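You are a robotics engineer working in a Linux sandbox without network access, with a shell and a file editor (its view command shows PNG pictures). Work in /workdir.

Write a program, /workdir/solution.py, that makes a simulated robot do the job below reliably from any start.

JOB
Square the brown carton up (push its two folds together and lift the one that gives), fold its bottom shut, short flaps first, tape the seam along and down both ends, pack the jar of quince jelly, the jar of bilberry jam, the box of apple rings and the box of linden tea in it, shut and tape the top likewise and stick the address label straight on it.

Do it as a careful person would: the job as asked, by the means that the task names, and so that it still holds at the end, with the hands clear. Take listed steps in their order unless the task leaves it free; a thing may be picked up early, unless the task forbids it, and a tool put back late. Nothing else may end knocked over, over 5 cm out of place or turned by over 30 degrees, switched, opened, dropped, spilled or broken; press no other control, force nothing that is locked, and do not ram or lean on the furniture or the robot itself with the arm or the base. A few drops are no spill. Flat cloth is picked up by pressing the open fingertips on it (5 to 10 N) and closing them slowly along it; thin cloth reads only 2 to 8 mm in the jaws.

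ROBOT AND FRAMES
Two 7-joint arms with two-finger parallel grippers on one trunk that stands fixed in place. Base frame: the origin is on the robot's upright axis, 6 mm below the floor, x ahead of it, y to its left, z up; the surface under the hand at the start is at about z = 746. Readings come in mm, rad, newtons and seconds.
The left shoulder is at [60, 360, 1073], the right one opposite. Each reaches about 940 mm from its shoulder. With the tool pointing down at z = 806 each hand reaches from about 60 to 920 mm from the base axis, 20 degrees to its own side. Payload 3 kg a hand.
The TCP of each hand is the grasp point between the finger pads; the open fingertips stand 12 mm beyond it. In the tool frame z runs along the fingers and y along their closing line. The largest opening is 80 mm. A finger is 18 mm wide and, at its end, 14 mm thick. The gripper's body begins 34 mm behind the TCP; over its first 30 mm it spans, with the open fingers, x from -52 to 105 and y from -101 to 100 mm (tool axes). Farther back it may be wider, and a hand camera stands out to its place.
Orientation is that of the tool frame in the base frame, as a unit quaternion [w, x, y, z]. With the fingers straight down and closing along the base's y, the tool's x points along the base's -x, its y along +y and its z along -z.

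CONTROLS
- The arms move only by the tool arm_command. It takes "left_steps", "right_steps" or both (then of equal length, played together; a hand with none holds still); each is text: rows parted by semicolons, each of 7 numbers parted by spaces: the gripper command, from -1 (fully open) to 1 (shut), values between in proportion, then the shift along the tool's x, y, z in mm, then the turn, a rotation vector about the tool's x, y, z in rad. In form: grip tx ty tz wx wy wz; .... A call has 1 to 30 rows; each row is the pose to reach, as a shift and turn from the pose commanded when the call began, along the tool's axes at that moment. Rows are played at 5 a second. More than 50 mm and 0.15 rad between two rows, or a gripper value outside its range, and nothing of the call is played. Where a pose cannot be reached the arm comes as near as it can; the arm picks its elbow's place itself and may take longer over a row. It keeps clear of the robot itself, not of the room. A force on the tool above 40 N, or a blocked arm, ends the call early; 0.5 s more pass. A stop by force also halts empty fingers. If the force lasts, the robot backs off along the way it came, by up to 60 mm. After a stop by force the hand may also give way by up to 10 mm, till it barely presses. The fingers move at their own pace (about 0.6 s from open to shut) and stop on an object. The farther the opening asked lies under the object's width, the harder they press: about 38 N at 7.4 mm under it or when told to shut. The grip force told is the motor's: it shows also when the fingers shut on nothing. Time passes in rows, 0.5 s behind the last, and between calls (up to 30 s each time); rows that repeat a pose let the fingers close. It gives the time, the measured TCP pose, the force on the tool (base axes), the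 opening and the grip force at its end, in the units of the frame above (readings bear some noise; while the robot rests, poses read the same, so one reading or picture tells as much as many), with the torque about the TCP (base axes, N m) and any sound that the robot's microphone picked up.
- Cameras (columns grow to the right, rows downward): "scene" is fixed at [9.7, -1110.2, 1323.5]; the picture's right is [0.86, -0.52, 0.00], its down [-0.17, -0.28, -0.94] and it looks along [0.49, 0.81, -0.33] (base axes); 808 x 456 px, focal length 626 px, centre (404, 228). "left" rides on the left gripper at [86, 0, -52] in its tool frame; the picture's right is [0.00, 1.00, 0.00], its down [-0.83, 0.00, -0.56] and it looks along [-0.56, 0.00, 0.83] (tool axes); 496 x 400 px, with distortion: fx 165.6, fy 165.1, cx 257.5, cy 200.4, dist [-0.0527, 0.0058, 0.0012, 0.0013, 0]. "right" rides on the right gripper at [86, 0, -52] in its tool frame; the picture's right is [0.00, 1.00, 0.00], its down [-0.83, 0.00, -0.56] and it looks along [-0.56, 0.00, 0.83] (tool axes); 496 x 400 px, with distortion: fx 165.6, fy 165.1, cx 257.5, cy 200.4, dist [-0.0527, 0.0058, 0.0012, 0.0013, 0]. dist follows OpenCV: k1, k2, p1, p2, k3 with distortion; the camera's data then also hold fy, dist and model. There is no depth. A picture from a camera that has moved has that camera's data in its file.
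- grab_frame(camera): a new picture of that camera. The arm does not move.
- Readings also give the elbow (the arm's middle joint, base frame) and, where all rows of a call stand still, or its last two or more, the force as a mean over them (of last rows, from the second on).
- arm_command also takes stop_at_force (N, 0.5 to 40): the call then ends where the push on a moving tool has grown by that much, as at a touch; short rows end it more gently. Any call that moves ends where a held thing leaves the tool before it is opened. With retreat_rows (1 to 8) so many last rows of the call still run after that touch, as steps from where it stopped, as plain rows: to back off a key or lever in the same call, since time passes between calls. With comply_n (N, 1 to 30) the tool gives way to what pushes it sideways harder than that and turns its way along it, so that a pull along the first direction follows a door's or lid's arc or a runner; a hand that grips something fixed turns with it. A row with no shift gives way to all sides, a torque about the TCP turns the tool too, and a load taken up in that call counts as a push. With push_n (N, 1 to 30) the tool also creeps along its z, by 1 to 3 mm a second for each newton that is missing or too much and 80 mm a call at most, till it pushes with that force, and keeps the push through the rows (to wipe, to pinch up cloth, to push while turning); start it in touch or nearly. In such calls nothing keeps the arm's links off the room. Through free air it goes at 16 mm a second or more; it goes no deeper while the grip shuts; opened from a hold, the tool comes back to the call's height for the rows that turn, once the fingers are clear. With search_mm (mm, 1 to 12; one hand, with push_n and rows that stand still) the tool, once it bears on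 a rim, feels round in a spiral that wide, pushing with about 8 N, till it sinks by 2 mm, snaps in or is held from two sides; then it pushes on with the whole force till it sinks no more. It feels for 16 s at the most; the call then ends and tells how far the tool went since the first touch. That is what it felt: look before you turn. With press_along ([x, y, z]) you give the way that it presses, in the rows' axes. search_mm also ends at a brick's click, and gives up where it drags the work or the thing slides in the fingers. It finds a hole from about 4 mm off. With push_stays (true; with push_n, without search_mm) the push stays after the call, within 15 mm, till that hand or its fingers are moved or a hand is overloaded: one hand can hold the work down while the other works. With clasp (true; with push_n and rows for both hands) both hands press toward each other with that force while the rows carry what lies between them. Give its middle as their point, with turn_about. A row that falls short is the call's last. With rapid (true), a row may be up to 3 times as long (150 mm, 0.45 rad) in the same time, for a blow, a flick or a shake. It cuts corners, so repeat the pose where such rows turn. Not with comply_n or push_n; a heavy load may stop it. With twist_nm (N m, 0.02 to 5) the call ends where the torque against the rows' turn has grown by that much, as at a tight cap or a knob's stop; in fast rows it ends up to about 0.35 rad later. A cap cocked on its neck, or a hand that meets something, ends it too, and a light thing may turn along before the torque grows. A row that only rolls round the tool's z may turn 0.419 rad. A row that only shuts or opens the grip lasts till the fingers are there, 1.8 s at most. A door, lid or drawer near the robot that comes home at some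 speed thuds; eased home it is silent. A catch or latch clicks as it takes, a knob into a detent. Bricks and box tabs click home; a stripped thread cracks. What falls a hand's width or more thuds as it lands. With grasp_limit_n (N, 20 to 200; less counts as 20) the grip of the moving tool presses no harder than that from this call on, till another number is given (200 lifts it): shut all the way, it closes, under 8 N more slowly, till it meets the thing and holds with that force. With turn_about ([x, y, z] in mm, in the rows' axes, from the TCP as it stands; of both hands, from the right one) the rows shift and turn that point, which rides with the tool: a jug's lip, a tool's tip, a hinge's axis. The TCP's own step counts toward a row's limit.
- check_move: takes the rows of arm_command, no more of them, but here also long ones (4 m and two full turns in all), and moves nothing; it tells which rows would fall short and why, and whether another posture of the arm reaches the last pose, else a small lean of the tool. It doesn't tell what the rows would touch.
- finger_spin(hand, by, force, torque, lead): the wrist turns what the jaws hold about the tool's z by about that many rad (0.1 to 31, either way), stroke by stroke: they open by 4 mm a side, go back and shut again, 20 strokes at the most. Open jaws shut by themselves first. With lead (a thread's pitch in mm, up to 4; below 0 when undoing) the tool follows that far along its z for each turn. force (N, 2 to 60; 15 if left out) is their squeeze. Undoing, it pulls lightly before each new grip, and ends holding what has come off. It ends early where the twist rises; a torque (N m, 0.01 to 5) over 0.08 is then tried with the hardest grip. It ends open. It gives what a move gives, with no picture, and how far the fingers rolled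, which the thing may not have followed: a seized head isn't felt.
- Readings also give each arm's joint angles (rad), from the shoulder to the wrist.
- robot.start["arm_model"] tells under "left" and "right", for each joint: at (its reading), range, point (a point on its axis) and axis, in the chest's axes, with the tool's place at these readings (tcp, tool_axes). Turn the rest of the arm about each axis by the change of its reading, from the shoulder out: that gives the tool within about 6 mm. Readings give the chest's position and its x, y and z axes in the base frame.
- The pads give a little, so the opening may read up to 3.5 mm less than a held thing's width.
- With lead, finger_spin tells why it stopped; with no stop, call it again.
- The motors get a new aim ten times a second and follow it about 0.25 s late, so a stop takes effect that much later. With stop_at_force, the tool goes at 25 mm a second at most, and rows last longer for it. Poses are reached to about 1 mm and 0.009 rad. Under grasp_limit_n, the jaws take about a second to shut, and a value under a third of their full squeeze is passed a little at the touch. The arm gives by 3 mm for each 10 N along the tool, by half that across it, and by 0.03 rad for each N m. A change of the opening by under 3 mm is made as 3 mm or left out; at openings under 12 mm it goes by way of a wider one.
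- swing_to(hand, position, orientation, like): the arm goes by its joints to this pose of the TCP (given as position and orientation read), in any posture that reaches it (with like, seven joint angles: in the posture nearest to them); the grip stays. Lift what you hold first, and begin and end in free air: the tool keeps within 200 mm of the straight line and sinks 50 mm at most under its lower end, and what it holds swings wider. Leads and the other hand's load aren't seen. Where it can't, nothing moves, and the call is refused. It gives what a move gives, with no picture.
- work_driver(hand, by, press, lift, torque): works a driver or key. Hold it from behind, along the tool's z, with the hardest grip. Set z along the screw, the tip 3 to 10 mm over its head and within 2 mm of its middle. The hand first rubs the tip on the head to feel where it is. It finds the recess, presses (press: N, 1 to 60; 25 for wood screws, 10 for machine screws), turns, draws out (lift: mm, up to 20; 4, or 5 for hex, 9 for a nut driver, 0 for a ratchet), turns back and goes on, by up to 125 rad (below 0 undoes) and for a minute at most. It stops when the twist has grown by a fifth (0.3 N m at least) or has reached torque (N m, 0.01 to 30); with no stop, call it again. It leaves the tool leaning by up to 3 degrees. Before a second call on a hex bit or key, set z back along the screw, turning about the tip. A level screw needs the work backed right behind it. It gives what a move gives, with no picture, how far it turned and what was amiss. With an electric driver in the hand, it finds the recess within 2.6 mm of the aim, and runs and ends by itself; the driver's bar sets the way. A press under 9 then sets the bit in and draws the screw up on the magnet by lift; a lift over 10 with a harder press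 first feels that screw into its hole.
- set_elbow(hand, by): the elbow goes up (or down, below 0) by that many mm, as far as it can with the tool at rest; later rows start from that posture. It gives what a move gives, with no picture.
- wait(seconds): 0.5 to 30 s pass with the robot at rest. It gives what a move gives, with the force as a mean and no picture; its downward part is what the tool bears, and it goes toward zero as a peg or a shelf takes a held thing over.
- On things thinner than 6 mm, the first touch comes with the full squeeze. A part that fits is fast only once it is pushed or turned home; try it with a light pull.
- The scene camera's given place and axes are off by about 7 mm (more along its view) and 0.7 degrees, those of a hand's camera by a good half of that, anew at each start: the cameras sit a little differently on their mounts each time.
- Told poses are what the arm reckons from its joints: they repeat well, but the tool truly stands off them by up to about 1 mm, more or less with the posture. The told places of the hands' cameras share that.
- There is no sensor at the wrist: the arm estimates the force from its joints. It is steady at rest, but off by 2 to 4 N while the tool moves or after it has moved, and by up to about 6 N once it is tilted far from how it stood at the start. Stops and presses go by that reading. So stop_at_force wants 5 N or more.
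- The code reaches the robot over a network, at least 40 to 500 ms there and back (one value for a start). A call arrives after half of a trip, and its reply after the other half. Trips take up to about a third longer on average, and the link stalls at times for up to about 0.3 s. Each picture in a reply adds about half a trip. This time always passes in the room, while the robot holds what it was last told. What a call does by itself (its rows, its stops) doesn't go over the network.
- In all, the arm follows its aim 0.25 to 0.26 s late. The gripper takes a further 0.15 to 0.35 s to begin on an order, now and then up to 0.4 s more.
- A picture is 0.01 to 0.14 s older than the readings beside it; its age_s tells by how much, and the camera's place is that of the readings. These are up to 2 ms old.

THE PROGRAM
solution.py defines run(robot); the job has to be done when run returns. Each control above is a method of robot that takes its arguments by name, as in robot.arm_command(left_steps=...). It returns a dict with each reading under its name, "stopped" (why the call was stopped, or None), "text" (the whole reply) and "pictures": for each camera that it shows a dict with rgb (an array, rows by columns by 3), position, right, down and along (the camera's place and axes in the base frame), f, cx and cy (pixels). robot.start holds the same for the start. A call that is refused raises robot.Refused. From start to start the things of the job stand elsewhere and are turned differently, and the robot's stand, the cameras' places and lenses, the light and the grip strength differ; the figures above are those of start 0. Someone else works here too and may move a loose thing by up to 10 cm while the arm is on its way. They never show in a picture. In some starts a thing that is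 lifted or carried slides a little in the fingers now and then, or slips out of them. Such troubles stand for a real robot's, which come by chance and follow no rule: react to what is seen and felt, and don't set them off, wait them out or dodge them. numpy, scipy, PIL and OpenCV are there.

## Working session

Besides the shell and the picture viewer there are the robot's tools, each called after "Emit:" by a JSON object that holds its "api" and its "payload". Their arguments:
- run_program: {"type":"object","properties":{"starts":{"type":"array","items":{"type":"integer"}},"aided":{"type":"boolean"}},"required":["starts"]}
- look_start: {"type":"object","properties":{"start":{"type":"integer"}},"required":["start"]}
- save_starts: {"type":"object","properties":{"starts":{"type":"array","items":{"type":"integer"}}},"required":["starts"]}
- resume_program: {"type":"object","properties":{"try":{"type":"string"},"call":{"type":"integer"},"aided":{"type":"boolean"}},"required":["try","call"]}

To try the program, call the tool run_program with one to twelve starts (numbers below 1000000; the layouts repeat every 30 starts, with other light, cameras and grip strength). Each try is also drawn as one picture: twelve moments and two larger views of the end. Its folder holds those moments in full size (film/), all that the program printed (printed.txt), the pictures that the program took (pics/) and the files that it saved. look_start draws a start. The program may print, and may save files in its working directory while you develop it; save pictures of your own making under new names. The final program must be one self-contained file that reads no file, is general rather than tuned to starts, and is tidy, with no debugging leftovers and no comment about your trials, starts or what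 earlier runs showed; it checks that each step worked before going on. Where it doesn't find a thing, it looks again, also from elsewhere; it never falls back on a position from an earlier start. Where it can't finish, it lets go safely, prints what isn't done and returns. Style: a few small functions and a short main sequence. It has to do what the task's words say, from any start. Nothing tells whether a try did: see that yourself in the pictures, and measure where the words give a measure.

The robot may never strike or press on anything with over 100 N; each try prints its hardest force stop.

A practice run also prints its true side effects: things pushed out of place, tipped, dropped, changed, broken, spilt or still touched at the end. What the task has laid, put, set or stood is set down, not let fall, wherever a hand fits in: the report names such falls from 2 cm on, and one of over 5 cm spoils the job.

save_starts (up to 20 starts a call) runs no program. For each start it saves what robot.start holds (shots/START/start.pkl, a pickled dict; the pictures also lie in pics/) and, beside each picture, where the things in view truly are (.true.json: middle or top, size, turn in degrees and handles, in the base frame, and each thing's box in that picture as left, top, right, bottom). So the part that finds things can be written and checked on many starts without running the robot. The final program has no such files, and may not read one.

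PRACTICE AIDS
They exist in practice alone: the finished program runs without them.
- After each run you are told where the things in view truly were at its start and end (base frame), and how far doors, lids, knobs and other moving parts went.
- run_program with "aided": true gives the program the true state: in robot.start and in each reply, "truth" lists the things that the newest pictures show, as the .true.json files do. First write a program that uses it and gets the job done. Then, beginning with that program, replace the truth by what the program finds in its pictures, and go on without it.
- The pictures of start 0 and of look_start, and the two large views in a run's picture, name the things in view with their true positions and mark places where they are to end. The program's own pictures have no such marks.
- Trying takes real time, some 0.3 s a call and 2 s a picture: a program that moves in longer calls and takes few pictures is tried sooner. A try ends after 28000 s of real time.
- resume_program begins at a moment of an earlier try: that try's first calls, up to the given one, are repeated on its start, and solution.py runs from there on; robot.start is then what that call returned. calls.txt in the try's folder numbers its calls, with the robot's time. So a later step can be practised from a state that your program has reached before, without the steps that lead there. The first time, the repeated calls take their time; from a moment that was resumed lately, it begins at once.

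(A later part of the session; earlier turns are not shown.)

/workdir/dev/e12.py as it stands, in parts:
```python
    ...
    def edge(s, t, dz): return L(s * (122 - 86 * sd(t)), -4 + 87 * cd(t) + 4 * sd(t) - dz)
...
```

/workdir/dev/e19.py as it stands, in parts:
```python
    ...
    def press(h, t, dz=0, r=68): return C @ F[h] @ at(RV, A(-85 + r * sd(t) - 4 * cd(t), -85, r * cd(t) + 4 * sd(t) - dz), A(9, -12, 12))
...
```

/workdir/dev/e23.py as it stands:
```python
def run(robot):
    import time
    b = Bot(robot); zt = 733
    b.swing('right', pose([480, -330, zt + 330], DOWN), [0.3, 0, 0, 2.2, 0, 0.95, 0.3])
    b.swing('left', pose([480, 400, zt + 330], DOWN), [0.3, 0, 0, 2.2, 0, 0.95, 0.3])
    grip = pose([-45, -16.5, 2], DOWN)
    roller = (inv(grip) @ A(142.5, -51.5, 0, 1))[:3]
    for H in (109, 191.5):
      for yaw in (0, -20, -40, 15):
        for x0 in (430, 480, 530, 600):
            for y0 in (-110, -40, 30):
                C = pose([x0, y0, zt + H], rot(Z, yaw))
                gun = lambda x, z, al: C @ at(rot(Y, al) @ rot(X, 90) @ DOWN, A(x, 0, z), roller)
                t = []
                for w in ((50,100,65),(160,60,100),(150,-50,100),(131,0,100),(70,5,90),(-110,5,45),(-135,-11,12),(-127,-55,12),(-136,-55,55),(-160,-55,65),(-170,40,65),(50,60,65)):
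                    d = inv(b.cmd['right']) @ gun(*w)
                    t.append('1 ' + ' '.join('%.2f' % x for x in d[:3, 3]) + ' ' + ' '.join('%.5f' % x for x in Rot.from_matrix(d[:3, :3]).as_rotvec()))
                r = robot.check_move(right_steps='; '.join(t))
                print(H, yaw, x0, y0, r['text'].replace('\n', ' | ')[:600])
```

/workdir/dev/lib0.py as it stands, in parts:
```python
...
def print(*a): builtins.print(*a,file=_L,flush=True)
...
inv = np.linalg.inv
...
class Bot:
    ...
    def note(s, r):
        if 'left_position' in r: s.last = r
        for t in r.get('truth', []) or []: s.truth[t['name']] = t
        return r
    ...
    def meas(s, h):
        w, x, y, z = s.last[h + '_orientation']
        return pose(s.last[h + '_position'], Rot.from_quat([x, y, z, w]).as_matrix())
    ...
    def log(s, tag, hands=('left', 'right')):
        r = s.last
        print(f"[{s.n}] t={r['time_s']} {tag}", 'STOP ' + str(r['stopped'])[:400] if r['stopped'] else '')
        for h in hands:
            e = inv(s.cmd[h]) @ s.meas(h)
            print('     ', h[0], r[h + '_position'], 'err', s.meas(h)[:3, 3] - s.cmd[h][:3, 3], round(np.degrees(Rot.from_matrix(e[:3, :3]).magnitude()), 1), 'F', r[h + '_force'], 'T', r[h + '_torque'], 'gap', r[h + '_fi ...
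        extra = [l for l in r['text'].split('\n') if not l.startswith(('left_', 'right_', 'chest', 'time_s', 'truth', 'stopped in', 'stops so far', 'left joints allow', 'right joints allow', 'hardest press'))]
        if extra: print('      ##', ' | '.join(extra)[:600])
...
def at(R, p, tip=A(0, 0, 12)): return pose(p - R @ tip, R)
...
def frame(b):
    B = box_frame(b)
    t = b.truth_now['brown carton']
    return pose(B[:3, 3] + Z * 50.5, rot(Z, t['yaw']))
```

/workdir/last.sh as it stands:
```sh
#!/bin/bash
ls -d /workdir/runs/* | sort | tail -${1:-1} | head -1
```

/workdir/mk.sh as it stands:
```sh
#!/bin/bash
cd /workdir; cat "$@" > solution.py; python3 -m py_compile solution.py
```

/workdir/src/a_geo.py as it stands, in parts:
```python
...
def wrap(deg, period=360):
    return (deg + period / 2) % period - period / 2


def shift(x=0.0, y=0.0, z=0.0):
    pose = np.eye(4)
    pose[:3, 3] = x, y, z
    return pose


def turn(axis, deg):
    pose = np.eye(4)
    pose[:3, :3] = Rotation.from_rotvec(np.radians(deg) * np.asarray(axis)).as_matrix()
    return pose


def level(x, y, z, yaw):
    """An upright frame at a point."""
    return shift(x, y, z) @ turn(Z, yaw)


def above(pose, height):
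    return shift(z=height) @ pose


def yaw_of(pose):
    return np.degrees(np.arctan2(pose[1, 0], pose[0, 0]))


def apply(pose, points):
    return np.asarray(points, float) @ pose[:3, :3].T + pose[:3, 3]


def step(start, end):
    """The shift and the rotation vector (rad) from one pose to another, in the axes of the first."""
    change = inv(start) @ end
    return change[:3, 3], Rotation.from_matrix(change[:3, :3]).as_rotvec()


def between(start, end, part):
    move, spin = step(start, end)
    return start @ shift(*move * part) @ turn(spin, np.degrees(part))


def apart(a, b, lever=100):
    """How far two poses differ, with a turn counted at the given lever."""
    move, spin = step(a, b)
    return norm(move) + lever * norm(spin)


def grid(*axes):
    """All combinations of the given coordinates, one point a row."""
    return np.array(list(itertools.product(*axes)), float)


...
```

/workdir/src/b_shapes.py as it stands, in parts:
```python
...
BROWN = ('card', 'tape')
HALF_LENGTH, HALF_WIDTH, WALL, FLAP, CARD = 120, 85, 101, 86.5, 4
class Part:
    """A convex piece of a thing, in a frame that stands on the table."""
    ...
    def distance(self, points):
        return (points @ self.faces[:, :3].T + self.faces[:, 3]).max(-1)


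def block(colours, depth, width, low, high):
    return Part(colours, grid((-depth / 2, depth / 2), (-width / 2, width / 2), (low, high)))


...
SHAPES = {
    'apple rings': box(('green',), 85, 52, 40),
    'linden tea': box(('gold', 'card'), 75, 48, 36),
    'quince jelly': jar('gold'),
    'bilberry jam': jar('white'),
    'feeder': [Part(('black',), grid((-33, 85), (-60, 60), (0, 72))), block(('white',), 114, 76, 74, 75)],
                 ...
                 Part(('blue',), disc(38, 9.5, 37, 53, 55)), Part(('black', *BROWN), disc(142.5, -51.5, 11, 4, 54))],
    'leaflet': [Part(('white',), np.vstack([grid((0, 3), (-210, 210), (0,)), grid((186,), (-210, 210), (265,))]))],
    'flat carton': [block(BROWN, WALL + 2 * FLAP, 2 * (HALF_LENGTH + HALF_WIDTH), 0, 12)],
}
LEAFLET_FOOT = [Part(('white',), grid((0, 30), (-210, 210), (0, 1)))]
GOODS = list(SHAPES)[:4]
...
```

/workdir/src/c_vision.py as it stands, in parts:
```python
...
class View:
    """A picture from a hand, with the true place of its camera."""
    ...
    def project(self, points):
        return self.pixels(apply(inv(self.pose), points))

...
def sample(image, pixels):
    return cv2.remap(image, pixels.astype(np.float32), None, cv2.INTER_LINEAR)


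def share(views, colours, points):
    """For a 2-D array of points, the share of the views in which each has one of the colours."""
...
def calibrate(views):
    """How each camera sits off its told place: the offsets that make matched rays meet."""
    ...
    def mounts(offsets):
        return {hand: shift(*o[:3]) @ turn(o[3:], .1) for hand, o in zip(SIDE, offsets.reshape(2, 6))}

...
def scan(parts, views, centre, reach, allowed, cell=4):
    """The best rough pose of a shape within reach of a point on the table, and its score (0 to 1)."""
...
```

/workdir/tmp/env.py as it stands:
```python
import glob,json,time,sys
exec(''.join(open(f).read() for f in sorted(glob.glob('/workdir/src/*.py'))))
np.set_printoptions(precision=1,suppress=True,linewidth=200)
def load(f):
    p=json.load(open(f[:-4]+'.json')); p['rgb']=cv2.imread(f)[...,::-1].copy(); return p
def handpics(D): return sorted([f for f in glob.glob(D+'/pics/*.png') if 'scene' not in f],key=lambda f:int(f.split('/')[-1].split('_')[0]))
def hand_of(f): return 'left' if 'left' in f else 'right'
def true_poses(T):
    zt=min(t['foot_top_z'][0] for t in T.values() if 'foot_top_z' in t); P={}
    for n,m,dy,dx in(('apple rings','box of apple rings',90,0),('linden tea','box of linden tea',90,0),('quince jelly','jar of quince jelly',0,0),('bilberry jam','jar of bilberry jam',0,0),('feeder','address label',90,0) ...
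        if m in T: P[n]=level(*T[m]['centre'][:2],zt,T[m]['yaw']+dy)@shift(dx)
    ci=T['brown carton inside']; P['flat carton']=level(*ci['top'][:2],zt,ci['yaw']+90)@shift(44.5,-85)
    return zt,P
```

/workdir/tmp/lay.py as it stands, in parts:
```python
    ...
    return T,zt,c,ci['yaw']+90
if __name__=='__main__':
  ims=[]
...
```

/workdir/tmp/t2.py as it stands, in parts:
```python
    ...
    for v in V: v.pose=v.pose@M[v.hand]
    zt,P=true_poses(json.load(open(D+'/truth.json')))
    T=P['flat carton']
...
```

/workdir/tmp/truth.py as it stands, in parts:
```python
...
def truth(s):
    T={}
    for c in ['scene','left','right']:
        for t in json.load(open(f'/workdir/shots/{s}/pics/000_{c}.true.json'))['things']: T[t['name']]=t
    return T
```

Emit:
{"api": "run_program", "payload": {"starts": [5], "aided": true}}

```text
start 5: the program ran to its end; ended at 39 s after 98 calls; force stops 0; side effects: none; picture: runs/035_start5/film.png
truly, at the start (base frame, mm): jar of quince jelly middle [427.0, 408.0, 764.0], turned 179.0 degrees; brown carton inside top [511.0, 136.0, 822.0], turned -88.0 degrees; jar of bilberry jam middle [736.0, -221.0, 764.0], turned 68.0 degrees; box of apple rings middle [432.0, -239.0, 753.0], turned -98.0 degrees; box of linden tea middle [600.0, 367.0, 751.0], turned 173.0 degrees; address label middle [751.0, 377.0, 808.0], turned -59.0 degrees; brown carton back bottom flap middle [469.0, -35.0, 745.0], turned to 0.0 degrees (shut 90.0, open 0.0); brown carton right bottom flap middle [475.0, -70.0, 738.0], turned to -0.0 degrees (shut 90.0, open 0.0); brown carton back wall middle [563.0, -31.0, 745.0], turned to 178.0 degrees (shut 90.0, open 0.0); brown carton right wall middle [565.0, -67.0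, 738.0], turned to 2.0 degrees (shut 90.0, open 0.0); brown carton left bottom flap middle [464.0, 170.0, 742.0], turned to 0.0 degrees (shut 90.0, open 0.0); brown carton left wall middle [554.0, 173.0, 742.0], turned to 2.0 degrees (shut 90.0, open 0.0); brown carton front bottom flap middle [462.0, 134.0, 735.0], turned to 0.0 degrees (shut 90.0, open 0.0); brown carton left top flap middle [644.0, 177.0, 742.0], turned to 0.0 degrees (shut 90.0, open 0.0); brown carton back top flap middle [657.0, -27.0, 745.0], turned to 0.0 degrees (shut 90.0, open 0.0); label feeder middle [773.0, 390.0, 771.0], turned -59.0 degrees
truly, at the end (base frame, mm): jar of quince jelly middle [427.0, 408.0, 764.0], turned 179.0 degrees; brown carton inside top [511.0, 136.0, 822.0], turned -88.0 degrees; jar of bilberry jam middle [736.0, -221.0, 764.0], turned 68.0 degrees; box of apple rings middle [432.0, -239.0, 753.0], turned -98.0 degrees; box of linden tea middle [600.0, 367.0, 751.0], turned 173.0 degrees; address label middle [751.0, 377.0, 808.0], turned -59.0 degrees; blue tape gun middle [664.0, -372.0, 762.0], turned 12.0 degrees; brown carton left bottom flap middle [464.0, 170.0, 742.0], turned to 0.0 degrees (shut 90.0, open 0.0); brown carton left wall middle [554.0, 173.0, 742.0], turned to 2.0 degrees (shut 90.0, open 0.0); brown carton right bottom flap middle [475.0, -70.0, 738.0], turned to -0.0 degrees (shut 90.0, open 0.0); label feeder middle [773.0, 390.0, 771.0], turned -59.0 degrees; brown carton front bottom flap middle [462.0, 134.0, 735.0], turned to 0.0 degrees (shut 90.0, open 0.0); brown carton left top flap middle [644.0, 177.0, 742.0], turned to 0.0 degrees (shut 90.0, open 0.0); brown carton right wall middle [565.0, -67.0, 738.0], turned to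 2.0 degrees (shut 90.0, open 0.0); brown carton back bottom flap middle [469.0, -35.0, 745.0], turned to 0.0 degrees (shut 90.0, open 0.0); brown carton back wall middle [563.0, -31.0, 745.0], turned to 178.0 degrees (shut 90.0, open 0.0)
truly, parts that move: brown carton back bottom flap turns from 90 (shut) to 0 (open) degrees: 0 at the start, 0 to 0 on the way, 0 at the end; brown carton right bottom flap turns from 90 (shut) to 0 (open) degrees: -0 at the start, -0 to -0 on the way, -0 at the end; brown carton back wall turns from 90 (shut) to 0 (open) degrees: 178 at the start, 178 to 178 on the way, 178 at the end; brown carton right wall turns from 90 (shut) to 0 (open) degrees: 2 at the start, 2 to 2 on the way, 2 at the end; brown carton left bottom flap turns from 90 (shut) to 0 (open) degrees: 0 at the start, 0 to 0 on the way, 0 at the end; brown carton left wall turns from 90 (shut) to 0 (open) degrees: 2 at the start, 2 to 2 on the way, 2 at the end; brown carton front bottom flap turns from 90 (shut) to 0 (open) degrees: 0 at the start, 0 to 0 on the way, 0 at the end; brown carton left top flap turns from 90 (shut) to 0 (open) degrees: 0 at the start, 0 to 0 on the way, 0 at the end
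```

```bash
cd /workdir && D=$(./last.sh); head -2 $D/log.txt; cut -d' ' -f5- $D/log.txt | sed -E 's/[0-9.]+/N/g' | cut -c1-150 | sort | uniq -c | sort -rn | head -5
```

```text
[1] t=1.9 swing 
      r [480.5, -330.6, 1063.0] err [ 0.5 -0.6  0. ] 0.1 F [0.7, 2.0, -0.3] T [-0.09, 0.19, -0.01] gap 80.0 0.0 q [-0.05, -0.37, 0.11, 2.48, 0.05, 1.03, 0.03]
     29 every row is in reach
     15 right hand would fall short: row N, N, N, N, N, N, N (row N: joint N at its end (N is at the shoulder); short by N mm and N rad; another posture of th
     10 right hand would fall short: row N, N, N, N, N, N (row N: joint N at its end (N is at the shoulder); short by N mm and N rad; another posture of the a
      7 right hand would fall short: row N, N, N (row N: joint N at its end (N is at the shoulder); short by N mm and N rad; another posture of the arm reache
      6 right hand would fall short: row N, N, N, N (row N: joint N at its end (N is at the shoulder); short by N mm and N rad; another posture of the arm rea
```

```bash
cd /workdir && cat > tmp/cm.py <<'EOF'
import re,sys,collections
R=collections.defaultdict(list)
for l in open(sys.argv[1]+'/log.txt'):
    if l[0] in '[ ': continue
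    a=l.split(' ',4); t=a[4]
    m=re.search(r'short: row ([\d, ]+)\(row \d+: (.*?)[;(].*?short by (\d+) mm and ([\d.]+)',t)
    s='ok' if 'every row' in t else (m.group(1).replace(' ','')+':'+m.group(2).replace('joint ','j').replace(' at its end','')[:14].strip()+'/'+m.group(3) if m else t[:80])
    R[' '.join(a[:3])].append(s)
for k,v in R.items(): print(k.ljust(14),' | '.join(x.ljust(24) for x in v))
EOF
python3 tmp/cm.py $(./last.sh) | tr -s ' '
```

```text
109 0 430 right hand would fall short: row 6, 7, 8, 9, 10, 11, 12 (row 6: joint 4 at its e | right hand would fall short: row 7, 8, 9, 11, 12 (row 7: the arm would meet the | ok 
109 0 480 right hand would fall short: row 6, 7, 8, 9, 10, 11, 12 (row 6: joint 4 at its e | ok | ok 
109 0 530 right hand would fall short: row 7 (row 7: joint 4 at its end (1 is at the shoul | ok | ok 
109 0 600 ok | ok | ok 
109 -20 430 right hand would fall short: row 6, 7, 8, 9, 10, 11, 12 (row 6: the arm would me | right hand would fall short: row 11, 12 (row 11: joint 5 at its end (1 is at the | right hand would fall short: row 6, 7, 11, 12 (row 6: joint 5 at its end (1 is a
109 -20 480 right hand would fall short: row 8, 11 (row 8: the arm would meet the robot's bo | ok | right hand would fall short: row 11, 12 (row 11: joint 5 at its end (1 is at the
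109 -20 530 ok | ok | ok 
109 -20 600 ok | ok | ok 
109 -40 430 right hand would fall short: row 6, 11, 12 (row 6: joint 5 at its end (1 is at t | right hand would fall short: row 6, 7, 8, 11, 12 (row 6: joint 5 at its end (1 i | right hand would fall short: row 1, 6, 7, 8, 11, 12 (row 1: joint 5 at its end (
109 -40 480 right hand would fall short: row 6, 7, 11, 12 (row 6: joint 5 at its end (1 is a | right hand would fall short: row 6, 7, 11, 12 (row 6: joint 5 at its end (1 is a | right hand would fall short: row 6, 7, 11, 12 (row 6: joint 5 at its end (1 is a
109 -40 530 right hand would fall short: row 6, 7, 11, 12 (row 6: joint 5 at its end (1 is a | right hand would fall short: row 6, 7, 11, 12 (row 6: joint 5 at its end (1 is a | right hand would fall short: row 6, 7, 8, 9, 11, 12 (row 6: joint 5 at its end (
109 -40 600 right hand would fall short: row 6, 11, 12 (row 6: joint 5 at its end (1 is at t | right hand would fall short: row 6, 7, 11, 12 (row 6: joint 5 at its end (1 is a | right hand would fall short: row 6, 7, 8, 9, 11, 12 (row 6: joint 5 at its end (
109 15 430 right hand would fall short: row 6, 7, 8, 9, 10, 11 (row 6: joint 4 at its end ( | right hand would fall short: row 6, 7, 8, 9, 10, 11 (row 6: joint 4 at its end ( | right hand would fall short: row 7 (row 7: joint 4 at its end (1 is at the shoul
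109 15 480 ok | right hand would fall short: row 7 (row 7: joint 4 at its end (1 is at the shoul | ok 
109 15 530 ok | ok | ok 
109 15 600 right hand would fall short: row 2, 3 (row 2: the arm is stretched; short by 16. | right hand would fall short: row 2, 3, 4 (row 2: the arm is stretched; short by | right hand would fall short: row 2, 3, 4 (row 2: the arm is stretched; short by 
191.5 0 430 right hand would fall short: row 6, 7, 8, 9, 10, 11, 12 (row 6: joint 4 at its e | right hand would fall short: row 6, 7, 8, 9, 10, 11 (row 6: the arm would meet t | right hand would fall short: row 7, 8, 9 (row 7: the arm would meet the robot's 
191.5 0 480 right hand would fall short: row 6, 7, 8, 9, 10, 11 (row 6: joint 4 at its end ( | right hand would fall short: row 7, 8, 9 (row 7: the arm would meet the robot's | ok 
191.5 0 530 right hand would fall short: row 7, 8, 9 (row 7: joint 4 at its end (1 is at the | right hand would fall short: row 7 (row 7: the arm would meet the robot's body; | ok 
191.5 0 600 right hand would fall short: row 7 (row 7: joint 4 at its end (1 is at the shoul | ok | ok 
191.5 -20 430 right hand would fall short: row 6, 7, 8, 9, 10, 11 (row 6: the arm would meet t | right hand would fall short: row 6, 7, 8, 9, 10, 11 (row 6: joint 5 at its end ( | right hand would fall short: row 6, 7, 8, 9, 10, 11 (row 6: joint 5 at its end (
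191.5 -20 480 right hand would fall short: row 7, 8, 9, 10 (row 7: the arm would meet the robo | right hand would fall short: row 7, 8, 9 (row 7: joint 5 at its end (1 is at the | right hand would fall short: row 6, 7, 8, 9, 10, 11 (row 6: joint 5 at its end (
191.5 -20 530 right hand would fall short: row 7, 8, 9 (row 7: the arm would meet the robot's | ok | right hand would fall short: row 7, 8, 9 (row 7: joint 5 at its end (1 is at the
191.5 -20 600 ok | ok | ok 
191.5 -40 430 right hand would fall short: row 6, 7, 8, 9, 10, 11, 12 (row 6: joint 5 at its e | right hand would fall short: row 6, 7, 8, 9, 10, 11, 12 (row 6: joint 5 at its e | right hand would fall short: row 6, 7, 8, 9, 10, 11, 12 (row 6: joint 5 at its e
191.5 -40 480 right hand would fall short: row 6, 7, 8, 9, 10, 11, 12 (row 6: joint 5 at its e | right hand would fall short: row 6, 7, 8, 9, 10, 11, 12 (row 6: joint 5 at its e | right hand would fall short: row 6, 7, 8, 9, 10, 11, 12 (row 6: joint 5 at its e
191.5 -40 530 right hand would fall short: row 6, 7, 8, 9, 10, 11, 12 (row 6: joint 5 at its e | right hand would fall short: row 6, 7, 8, 9, 10, 11, 12 (row 6: joint 5 at its e | right hand would fall short: row 6, 7, 8, 9, 10, 11, 12 (row 6: joint 5 at its e
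191.5 -40 600 right hand would fall short: row 6, 7, 8, 9, 10, 11 (row 6: joint 5 at its end ( | right hand would fall short: row 6, 7, 8, 9, 10, 11, 12 (row 6: joint 5 at its e | right hand would fall short: row 6, 7, 8, 9, 10, 11, 12 (row 6: joint 5 at its e
191.5 15 430 right hand would fall short: row 6, 7, 8, 9, 10, 11, 12 (row 6: joint 4 at its e | right hand would fall short: row 6, 7, 8, 9, 10, 11 (row 6: joint 4 at its end ( | right hand would fall short: row 7, 8, 9 (row 7: joint 4 at its end (1 is at the
191.5 15 480 right hand would fall short: row 7, 8, 9 (row 7: the arm would meet the robot's | right hand would fall short: row 7, 8, 9 (row 7: joint 4 at its end (1 is at the | right hand would fall short: row 7, 8 (row 7: joint 4 at its end (1 is at the sh
191.5 15 530 right hand would fall short: row 7 (row 7: the arm would meet the robot's body; | right hand would fall short: row 7 (row 7: joint 4 at its end (1 is at the shoul | ok 
191.5 15 600 right hand would fall short: row 2, 3 (row 2: the arm is stretched; short by 23. | right hand would fall short: row 2, 3, 4 (row 2: the arm is stretched; short by | right hand would fall short: row 2, 3, 4 (row 2: the arm is stretched; short by 
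```

```bash
cd /workdir && sed -i 's/zt = 733/zt = 752/; s/for yaw in (0, -20, -40, 15)/for yaw in (-8, 0, 10, 20)/; s/(430, 480, 530, 600)/(410, 450, 490, 530, 570)/; s/(-110, -40, 30)/(20, 60, 100, 140)/' dev/e23.py && ./mk.sh dev/lib0.py dev/e23.py && cat > tmp/cm.py <<'EOF'
import re,sys,collections
R=collections.defaultdict(list)
for l in open(sys.argv[1]+'/log.txt'):
    if l[0] in '[ ': continue
    a=l.split(' ',4); t=a[4]
    m=re.search(r'short: row ([\d, ]+)\(row \d+: (.*?)[;(].*?short by ([\d.]+) mm',t)
    s='ok' if 'every row' in t else (m.group(1).replace(' ','')+':'+m.group(2).replace('joint ','j').replace(' at its end','').replace('the arm ','')[:8].strip()+'/'+m.group(3) if m else t[:20])
    R[' '.join(a[:3])].append(s)
for k,v in R.items(): print(k,':',' | '.join(v))
EOF
```

```text
(no output)
```

Emit:
{"api": "run_program", "payload": {"starts": [5], "aided": true}}

```text
start 5: the program ran to its end; ended at 65 s after 162 calls; force stops 0; side effects: none; picture: runs/036_start5/film.png
truly, at the start (base frame, mm): jar of quince jelly middle [427.0, 408.0, 764.0], turned 179.0 degrees; brown carton inside top [511.0, 136.0, 822.0], turned -88.0 degrees; jar of bilberry jam middle [736.0, -221.0, 764.0], turned 68.0 degrees; box of apple rings middle [432.0, -239.0, 753.0], turned -98.0 degrees; box of linden tea middle [600.0, 367.0, 751.0], turned 173.0 degrees; address label middle [751.0, 377.0, 808.0], turned -59.0 degrees; brown carton back bottom flap middle [469.0, -35.0, 745.0], turned to 0.0 degrees (shut 90.0, open 0.0); brown carton right bottom flap middle [475.0, -70.0, 738.0], turned to -0.0 degrees (shut 90.0, open 0.0); brown carton back wall middle [563.0, -31.0, 745.0], turned to 178.0 degrees (shut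 90.0, open 0.0); brown carton right wall middle [565.0, -67.0, 738.0], turned to 2.0 degrees (shut 90.0, open 0.0); brown carton left bottom flap middle [464.0, 170.0, 742.0], turned to 0.0 degrees (shut 90.0, open 0.0); brown carton left wall middle [554.0, 173.0, 742.0], turned to 2.0 degrees (shut 90.0, open 0.0); brown carton front bottom flap middle [462.0, 134.0, 735.0], turned to 0.0 degrees (shut 90.0, open 0.0); brown carton left top flap middle [644.0, 177.0, 742.0], turned to 0.0 degrees (shut 90.0, open 0.0); brown carton back top flap middle [657.0, -27.0, 745.0], turned to 0.0 degrees (shut 90.0, open 0.0); label feeder middle [773.0, 390.0, 771.0], turned -59.0 degrees
truly, at the end (base frame, mm): jar of quince jelly middle [427.0, 408.0, 764.0], turned 179.0 degrees; brown carton inside top [511.0, 136.0, 822.0], turned -88.0 degrees; jar of bilberry jam middle [736.0, -221.0, 764.0], turned 68.0 degrees; box of apple rings middle [432.0, -239.0, 753.0], turned -98.0 degrees; box of linden tea middle [600.0, 367.0, 751.0], turned 173.0 degrees; address label middle [751.0, 377.0, 808.0], turned -59.0 degrees; blue tape gun middle [664.0, -372.0, 762.0], turned 12.0 degrees; brown carton left bottom flap middle [464.0, 170.0, 742.0], turned to 0.0 degrees (shut 90.0, open 0.0); brown carton left wall middle [554.0, 173.0, 742.0], turned to 2.0 degrees (shut 90.0, open 0.0); label feeder middle [773.0, 390.0, 771.0], turned -59.0 degrees; brown carton right bottom flap middle [475.0, -70.0, 738.0], turned to -0.0 degrees (shut 90.0, open 0.0); brown carton front bottom flap middle [462.0, 134.0, 735.0], turned to 0.0 degrees (shut 90.0, open 0.0); brown carton left top flap middle [644.0, 177.0, 742.0], turned to 0.0 degrees (shut 90.0, open 0.0); brown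 carton right wall middle [565.0, -67.0, 738.0], turned to 2.0 degrees (shut 90.0, open 0.0); brown carton back bottom flap middle [469.0, -35.0, 745.0], turned to 0.0 degrees (shut 90.0, open 0.0)
truly, parts that move: brown carton back bottom flap turns from 90 (shut) to 0 (open) degrees: 0 at the start, 0 to 0 on the way, 0 at the end; brown carton right bottom flap turns from 90 (shut) to 0 (open) degrees: -0 at the start, -0 to -0 on the way, -0 at the end; brown carton back wall turns from 90 (shut) to 0 (open) degrees: 178 at the start, 178 to 178 on the way, 178 at the end; brown carton right wall turns from 90 (shut) to 0 (open) degrees: 2 at the start, 2 to 2 on the way, 2 at the end; brown carton left bottom flap turns from 90 (shut) to 0 (open) degrees: 0 at the start, 0 to 0 on the way, 0 at the end; brown carton left wall turns from 90 (shut) to 0 (open) degrees: 2 at the start, 2 to 2 on the way, 2 at the end; brown carton front bottom flap turns from 90 (shut) to 0 (open) degrees: 0 at the start, 0 to 0 on the way, 0 at the end; brown carton left top flap turns from 90 (shut) to 0 (open) degrees: 0 at the start, 0 to 0 on the way, 0 at the end
```

```bash
cd /workdir && python3 tmp/cm.py $(./last.sh)
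```

```text
109 -8 410 : ok | ok | 11:j5/37.0 | 6,7,8,9,11:j5/34.0
109 -8 450 : ok | ok | ok | ok
109 -8 490 : ok | ok | ok | ok
109 -8 530 : ok | ok | ok | ok
109 -8 570 : ok | ok | ok | ok
109 0 410 : 7,8,9:would me/106.0 | ok | ok | ok
109 0 450 : ok | ok | ok | ok
109 0 490 : ok | ok | ok | ok
109 0 530 : ok | ok | ok | ok
109 0 570 : ok | ok | ok | ok
109 10 410 : 8:would me/4.0 | ok | ok | ok
109 10 450 : ok | ok | ok | ok
109 10 490 : ok | ok | ok | ok
109 10 530 : ok | ok | ok | ok
109 10 570 : ok | 2,8:is stret/7.0 | 2,3,9,10,11:is stret/22.0 | 2,3,4:is stret/40.0
109 20 410 : 6,7,8,9,11:j4/12.0 | 7:j4/81.0 | ok | ok
109 20 450 : 7:j4/81.0 | ok | ok | ok
109 20 490 : ok | ok | ok | 2:is stret/7.0
109 20 530 : ok | 2:is stret/8.0 | 2,3,4:is stret/25.0 | 2,3,4:is stret/44.0
109 20 570 : 2,3,4:is stret/34.0 | 2,3,4:is stret/47.0 | 2,3,4:is stret/64.0 | 2,3,4:is stret/81.0
191.5 -8 410 : 7,8,9:j5/108.0 | 7,8,9:j5/126.0 | 6,7,8,9:j5/4.0 | 6,7,8,9,10,11:j5/17.0
191.5 -8 450 : 7:j5/42.0 | 7,8:j5/80.0 | 7,8,9:j5/99.0 | 7,8,9:j5/111.0
191.5 -8 490 : ok | ok | ok | 7,8,9:j5/69.0
191.5 -8 530 : ok | ok | ok | ok
191.5 -8 570 : ok | ok | ok | ok
191.5 0 410 : 7,8,9:would me/68.0 | ok | ok | 7,8:j5/61.0
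191.5 0 450 : ok | ok | ok | ok
191.5 0 490 : ok | ok | ok | ok
191.5 0 530 : ok | ok | ok | ok
191.5 0 570 : ok | ok | ok | ok
191.5 10 410 : 7,8,9:would me/109.0 | 7,8:would me/35.0 | ok | ok
191.5 10 450 : 7,8,9:would me/68.0 | ok | ok | ok
191.5 10 490 : ok | ok | ok | ok
191.5 10 530 : ok | ok | ok | 2:is stret/8.0
191.5 10 570 : ok | 2,3:is stret/15.0 | 2,3:is stret/31.0 | 2,3,4:is stret/49.0
191.5 20 410 : 6,7,8,9,10,11:j4/12.0 | 7,8,9:j4/115.0 | ok | ok
191.5 20 450 : 7,8,9:j4/106.0 | 7,8,9:j4/71.0 | ok | ok
191.5 20 490 : 7,8:j4/47.0 | 7:j4/17.0 | ok | 2,3:is stret/14.0
191.5 20 530 : ok | 2,3:is stret/16.0 | 2,3:is stret/33.0 | 2,3,4:is stret/53.0
191.5 20 570 : 2,3,4:is stret/42.0 | 2,3,4:is stret/56.0 | 2,3,4:is stret/73.0 | 2,3,4:is stret/91.0
```

```bash
cd /workdir && python3 - <<'EOF'
import re
p='src/b_shapes.py'; s=open(p).read()
s=s.replace("""    'flat carton': [block(BROWN, WALL + 2 * FLAP, 2 * (HALF_LENGTH + HALF_WIDTH), 0, 12)],
}
""","""}
FLAT = [Part(BROWN, np.vstack([grid((-134, 134), (202,), (0, 8)), grid((-137, 137), (33, -205.5), (0, 13))]))]
TUBE = [block(BROWN, 272, 244, 0, 176)]
ON_FLAPS = [block(BROWN, 176, 244, 0, 272)]
TALL = [block(BROWN, 177, 246, 0, 190)]
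SHUT = [block(BROWN, 177, 247, 0, 108)]
""").replace("grid((186,), (-210, 210), (265,))","grid((182,), (-210, 210), (265,))")
open(p,'w').write(s)
EOF
cat > src/d_arms.py <<'EOF'
# ------------------------------------------------------------------ the arms

DOWN = turn(Y, 180)
HOME_JOINTS = [0.1, 0, 0, 2.3, 0, 1.0, 0.1]


class Failed(Exception):
    """A step did not work."""


class Slipped(Failed):
    """What was held has left the fingers."""


def aim(hand, lean=0, twist=0, pitch=0):
    """Fingers down, then: pitch lifts the camera, twist swings it outward, lean lays the wrist outward."""
    return turn(X, -SIDE[hand] * lean) @ turn(Z, -SIDE[hand] * twist) @ turn(Y, pitch) @ DOWN


def tips(point, orientation, x=0, y=0):
    """The tool pose that puts a spot of the fingertips' plane on a point."""
    return shift(*point) @ orientation @ shift(-x, -y, -12)


def both(pose_of, *args, frame=np.eye(4)):
    return {hand: frame @ pose_of(hand, *args) for hand in SIDE}


def moved(change, poses):
    return {hand: change @ pose for hand, pose in poses.items()}


def twist_of(hand, pose):
    """A pose's twist, within the turn that the wrist can make."""
    _, _, z, w = Rotation.from_matrix((pose @ DOWN)[:3, :3]).as_quat()
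    return wrap(-SIDE[hand] * 2 * np.degrees(np.arctan2(z, w)) - 45) + 45


def strain(hand, pose):
    """Zero where a hand that points down is at ease; it grows toward the ends of the reach and of the wrist."""
    x, y = pose[0, 3] - 60, SIDE[hand] * pose[1, 3] - 360
    wrist = twist_of(hand, pose) + np.degrees(np.arctan2(y, x)) - 45
    return max(0, abs(wrist) - 135) + max(0, abs(np.hypot(x, y) - 490) - 240)


class Arms:
    """Moves both hands through poses in the base frame."""

    def __init__(self, robot):
        self.robot, self.reply, self.heard = robot, robot.start, ''
        self.aimed = both(self.pose)
        self.opening = dict.fromkeys(SIDE, 80)

    def pose(self, hand):
        pose = shift(*self.reply[hand + '_position'])
        pose[:3, :3] = Rotation.from_quat(np.roll(self.reply[hand + '_orientation'], -1)).as_matrix()
        return pose

    def gap(self, hand):
        return self.reply[hand + '_finger_gap']

    def call(self, control, **arguments):
        try:
            self.reply = getattr(self.robot, control)(**arguments)
        except self.robot.Refused as refusal:
            raise Failed(str(refusal))
        text, stopped = self.reply['text'], self.reply['stopped']
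        self.heard += ' '.join(line for line in text.splitlines() if 'heard' in line)
        if stopped or 'out of reach' in text:
            self.aimed = both(self.pose)
            raise (Slipped if 'left the tool' in str(stopped) else Failed)(stopped or 'a pose was out of reach')

    def row(self, hand, pose):
        numbers = [1 - self.opening[hand] / 40, *np.concatenate(step(self.aimed[hand], pose))]
        return ' '.join(f'{number:.5f}' for number in numbers)

    def move(self, *waypoints, speed=220, spin=40, **options):
        """Go through waypoints, each a dict of poses by hand, at speed (mm/s) and spin (deg/s) at the most."""
        rows = [{hand: self.aimed[hand] for waypoint in waypoints for hand in waypoint}]
        for waypoint in waypoints:
            start, end = rows[-1], {**rows[-1], **waypoint}
            steps = [step(start[hand], end[hand]) for hand in start]
            count = int(5 * max(max(norm(way) / speed, np.degrees(norm(angle)) / spin) for way, angle in steps)) + 1
            rows += [{hand: between(start[hand], end[hand], (i + 1) / count) for hand in start} for i in range(count)]
        rows.append(rows[-1])
        for first in range(1, len(rows), 30):
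            batch = rows[first:first + 30]
            steps = {hand + '_steps': '; '.join(self.row(hand, row[hand]) for row in batch) for hand in batch[0]}
            self.call('arm_command', **steps, **options)
            self.aimed.update(batch[-1])

    def lead(self, hand, *poses, **options):
        self.move(*({hand: pose} for pose in poses), **options)

    def grip(self, hands, gap, limit=200):
        self.opening.update(dict.fromkeys(hands, gap))
        self.move(*[{hand: self.aimed[hand] for hand in hands}] * 3, grasp_limit_n=limit)

    def swing(self, hand, pose):
        orientation = np.roll(Rotation.from_matrix(pose[:3, :3]).as_quat(), 1)
        self.call('swing_to', hand=hand, position=pose[:3, 3].tolist(), orientation=orientation.tolist(),
                  like=HOME_JOINTS)
        self.aimed[hand] = pose

    def travel(self, goals, height):
        """Rise to a height, cross over with the wrists turning the way that they can, and come down to the goals."""
        def high(poses):
            return {hand: above(poses[hand], max(0, height - poses[hand][2, 3])) for hand in goals}
        start, end, middle = high(self.aimed), high(goals), {}
        for hand in goals:
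            middle[hand] = between(start[hand], end[hand], .5)
            twists = twist_of(hand, start[hand]), twist_of(hand, end[hand])
            if np.ptp(twists) > 140:
                middle[hand] = shift(*middle[hand][:3, 3]) @ aim(hand, twist=np.mean(twists))
        self.move(start, middle, end, goals)

    def bear(self, hands, direction, depth, point=(0, 0, 12), slack=12):
        """Creep along a direction till each hand is held back by depth: a light, springy press."""
        gone = 0
        while gone < depth + slack:
            missing = {hand: depth - apply(self.aimed[hand] - self.pose(hand), point) @ direction for hand in hands}
            if max(map(abs, missing.values())) < .8:
                return {hand: self.aimed[hand] for hand in hands}
            self.move({hand: shift(*direction * missing[hand]) @ self.aimed[hand] for hand in hands}, speed=15)
            gone += max(map(abs, missing.values()))
        raise Failed('there was nothing to press on')


EOF
cat > src/e_bench.py <<'EOF'
# ------------------------------------------------------------------ the table and what stands on it

# Places of the left hand's camera (x, y, z), with the hand's twist and pitch; the right hand mirrors them.
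SURVEY = [(500, 190, 1150, 0, -9), (420, 200, 1150, 0, -48), (500, 450, 1150, 0, -19),
          (560, 420, 1150, 90, -24), (640, 330, 1150, 170, -19), (600, 230, 1150, 90, 0)]


class Bench:
    """What is known of the table and the things on it."""

    def __init__(self, robot):
        self.arms = Arms(robot)
        self.mounts = dict.fromkeys(SIDE, np.eye(4))
        self.shapes = {**SHAPES, 'carton': FLAT}
        self.at, self.hand_for, self.spots = {}, {}, {}
        self.top = self.table = self.gun_rest = None

    def look(self, hands=SIDE):
        return [View(hand, self.arms.robot.grab_frame(camera=hand)['pictures'][hand], self.arms.gap(hand),
                     self.mounts[hand]) for hand in hands]

    def look_around(self):
        views = []
        for x, y, z, twist, pitch in SURVEY:
            self.arms.move({hand: shift(x, side * y, z) @ aim(hand, 0, twist, pitch) @ shift(*-CAMERA[:3, 3])
                            for hand, side in SIDE.items()})
            views += self.look()
        return views

    def travel(self, goals, height=330):
        self.arms.travel(goals, self.top + height)

    def home(self, hands=SIDE):
        """Take the hands up and aside, into an easy posture."""
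        goals = {hand: shift(470, SIDE[hand] * 290, self.top + 330) @ DOWN for hand in hands}
        self.travel(goals)
        for hand in hands:
            self.arms.swing(hand, goals[hand])

    def inset(self, points):
        """How far points lie inside the table's edge."""
        return -self.table.distance(points * (1, 1, 0))

    def room(self, points, names):
        """The distance of each point from the nearest of the named things."""
        return np.min([part.distance(apply(inv(self.at[name]), points))
                       for name in names for part in self.shapes[name]], 0)

    def search(self, name, views, near=None, free_height=False):
        """Find a thing near a pose, or anywhere on the table. Gives its pose and how well it fits."""
        centre, reach = ((650, 0), (520, 820)) if near is None else (near[:2, 3], (360, 360))
        rough = LEAFLET_FOOT if name == 'leaflet' else self.shapes[name]
        pose, _ = scan(rough, views, (*centre, self.top), reach, lambda points: self.inset(points) > 0)
        facing = 0 if near is None else yaw_of(near)
        if name not in ('tape gun', 'feeder'):
            pose = level(*pose[:3, 3], facing + wrap(yaw_of(pose) - facing, 180))
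        return fit(self.shapes[name], views, pose, free_height)

    def in_place(self, name, views):
        """Whether the views show a thing about where it was; if so, its pose is brought up to date."""
        pose, quality = fit(self.shapes[name], views, self.at[name])
        if quality < .45 or apart(pose, self.at[name], 0) > 15:
            return False
        self.at[name] = pose
        return True

    def locate(self, name):
        """Find a thing with the hands out of the way, looking from more places if need be."""
        views = []
        for look in (self.look, self.look_around):
            self.home()
            views += look()
            pose, quality = max(fit(self.shapes[name], views, self.at[name]), self.search(name, views, self.at[name]),
                                key=lambda found: found[1])
            if quality > .45:
                self.at[name] = pose
                return pose
        raise Failed(f'the {name} is not to be seen')

    def approach(self, name, hover, height=330):
        """Bring hands to hover(), a dict of poses, and follow the thing if it has been moved meanwhile."""
        for _ in range(3):
            self.travel(hover(), height)
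            if self.in_place(name, self.look()):
                return self.at[name]
            self.locate(name)
        raise Failed(f'the {name} is not where it seems to be')


def find_table(bench, views):
    """The table's rough height is where the views agree on its colour."""
    plane = grid(range(100, 1300, 8), range(-900, 900, 8), (0,)).reshape(150, -1, 3)
    shares = {z: share(views, ('table',), plane + Z * z) for z in range(690, 800, 6)}
    bench.top = min(shares, key=lambda z: np.sum(shares[z] * (1 - shares[z])))
    patches = cv2.connectedComponents(np.uint8(shares[bench.top] > .7))[1]
    large = (np.bincount(patches.ravel()) > 800)[patches] & (patches > 0)
    corners = cv2.boxPoints(cv2.minAreaRect(plane[large][:, :2].astype(np.float32)))
    bench.table = Part((), np.array([(x, y, z) for x, y in corners for z in (-1e3, 1e3)]))


def slots_on_left(flat, views):
    """Whether the dark slots between the flaps lie left of the flat carton's middle."""
    def brightness(side):
        lines = grid(side * np.arange(27, 40), [*range(-120, -60, 5), *range(65, 125, 5)], (12,)).reshape(13, -1, 3)
        pixels = [view.project(apply(flat, lines)) for view in views]
        across = sum(sample(view.smooth[..., 0], spots).mean(1) for view, spots in zip(views, pixels)
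                     if sample(view.free, spots).min() > .99)
        return np.min(across) / (np.max(across) + 1)
    return brightness(1) < brightness(-1)


def survey(bench):
    """Calibrate the hands' cameras, and find the table and everything on it."""
    bench.mounts = dict.fromkeys(SIDE, np.eye(4))
    views = bench.look() + bench.look_around()
    bench.mounts = calibrate(views)
    for view in views:
        view.pose = view.pose @ bench.mounts[view.hand]
    find_table(bench, views)
    rough = {name: bench.search(name, views, free_height=True)[0] for name in bench.shapes}
    bench.top = np.median([rough[name][2, 3] for name in (*GOODS, 'feeder', 'tape gun')]) - .5
    for name, pose in rough.items():
        bench.at[name], quality = fit(bench.shapes[name], views, above(pose, bench.top - pose[2, 3]))
        if quality < .35:
            raise Failed(f'the {name} is not to be seen')
    if not slots_on_left(bench.at['carton'], views):
        bench.at['carton'] = bench.at['carton'] @ turn(Z, 180)
    for pair in (GOODS[:2], GOODS[2:]):
        bench.hand_for.update(zip(sorted(pair, key=lambda name: -bench.at[name][1, 3]), SIDE))


EOF
cat > tmp/t3.py <<'EOF'
from env import *
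class Fake:
    start={h+k:v for h in SIDE for k,v in(('_position',[0,0,0]),('_orientation',[1,0,0,0]))}
def surveyed(D):
    b=Bench(Fake()); fs=handpics(D); fs=fs[:14] if len(fs)==14 else fs[2:16]
    b.look=lambda:[]; b.look_around=lambda:[View(hand_of(f),load(f),80,np.eye(4)) for f in fs]
    survey(b); return b
if __name__=='__main__':
  for D in sys.argv[1:]:
    t0=time.time(); b=surveyed(D)
    zt,P=true_poses(json.load(open(D+'/truth.json')))
    print(D,zt,round(b.top,1),round(time.time()-t0,1),b.table.corners[::2,:2].round().tolist())
    print('   ',*[n[:5]+str(np.r_[(inv(P[n])@b.at[n.replace('flat ','')])[:2,3],0 if 'j' in n else yaw_of(inv(P[n])@b.at[n.replace('flat ','')])]) for n in P])
EOF
cd tmp && python3 t3.py ../runs/034*
```

```text
../runs/034_start0 746.0 745.4 12.4 [[420.0, -676.0], [1052.0, -676.0], [1052.0, 540.0], [420.0, 540.0]]
    apple[  0.1  -0.5 180. ] linde[0.1 0.6 0. ] quinc[-0.4 -0.2  0. ] bilbe[-0.1  1.2  0. ] feede[ 0.4 -0.1 -0.5] tape [-1.3 -0.   0.5] leafl[ 2.8 -2.1  0. ] flat [   1.4    0.8 -178.8]
../runs/034_start1 740.0 741.1 11.4 [[276.0, -670.0], [900.0, -728.0], [1012.0, 478.0], [388.0, 536.0]]
    apple[-1.1  0.5 -0.1] linde[-0.   0.6  0.3] quinc[ 0.1 -0.5  0. ] bilbe[-0.8 -0.1  0. ] feede[-0.4 -0.8 -0.5] tape [-1.2 -1.2  1.2] leafl[ 0.5 -2.   0.1] flat [ -1.2   0.1 179.9]
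../runs/034_start2 750.0 749.9 10.9 [[312.0, -664.0], [955.0, -691.0], [1006.0, 530.0], [363.0, 557.0]]
    apple[ 1.3 -0.4 -0.6] linde[-0.2  1.2  0.3] quinc[-0.5 -0.   0. ] bilbe[-1.  -0.5  0. ] feede[-0.4  0.4  0.7] tape [-1.5  0.1  0.4] flat [ 0.  -5.1 -0.2]
../runs/034_start3 748.0 748.1 11.6 [[255.0, -552.0], [888.0, -610.0], [1000.0, 607.0], [367.0, 665.0]]
    apple[ 0.7 -0.6 -0.1] linde[  0.9   0.6 179.7] quinc[ 0.2 -1.   0. ] bilbe[-0.2 -0.3  0. ] feede[-0.5  0.3  0.3] tape [-0.7 -1.3  0.7] leafl[ 1.9 -4.1  0.1] flat [  -0.7    2.1 -179.6]
```

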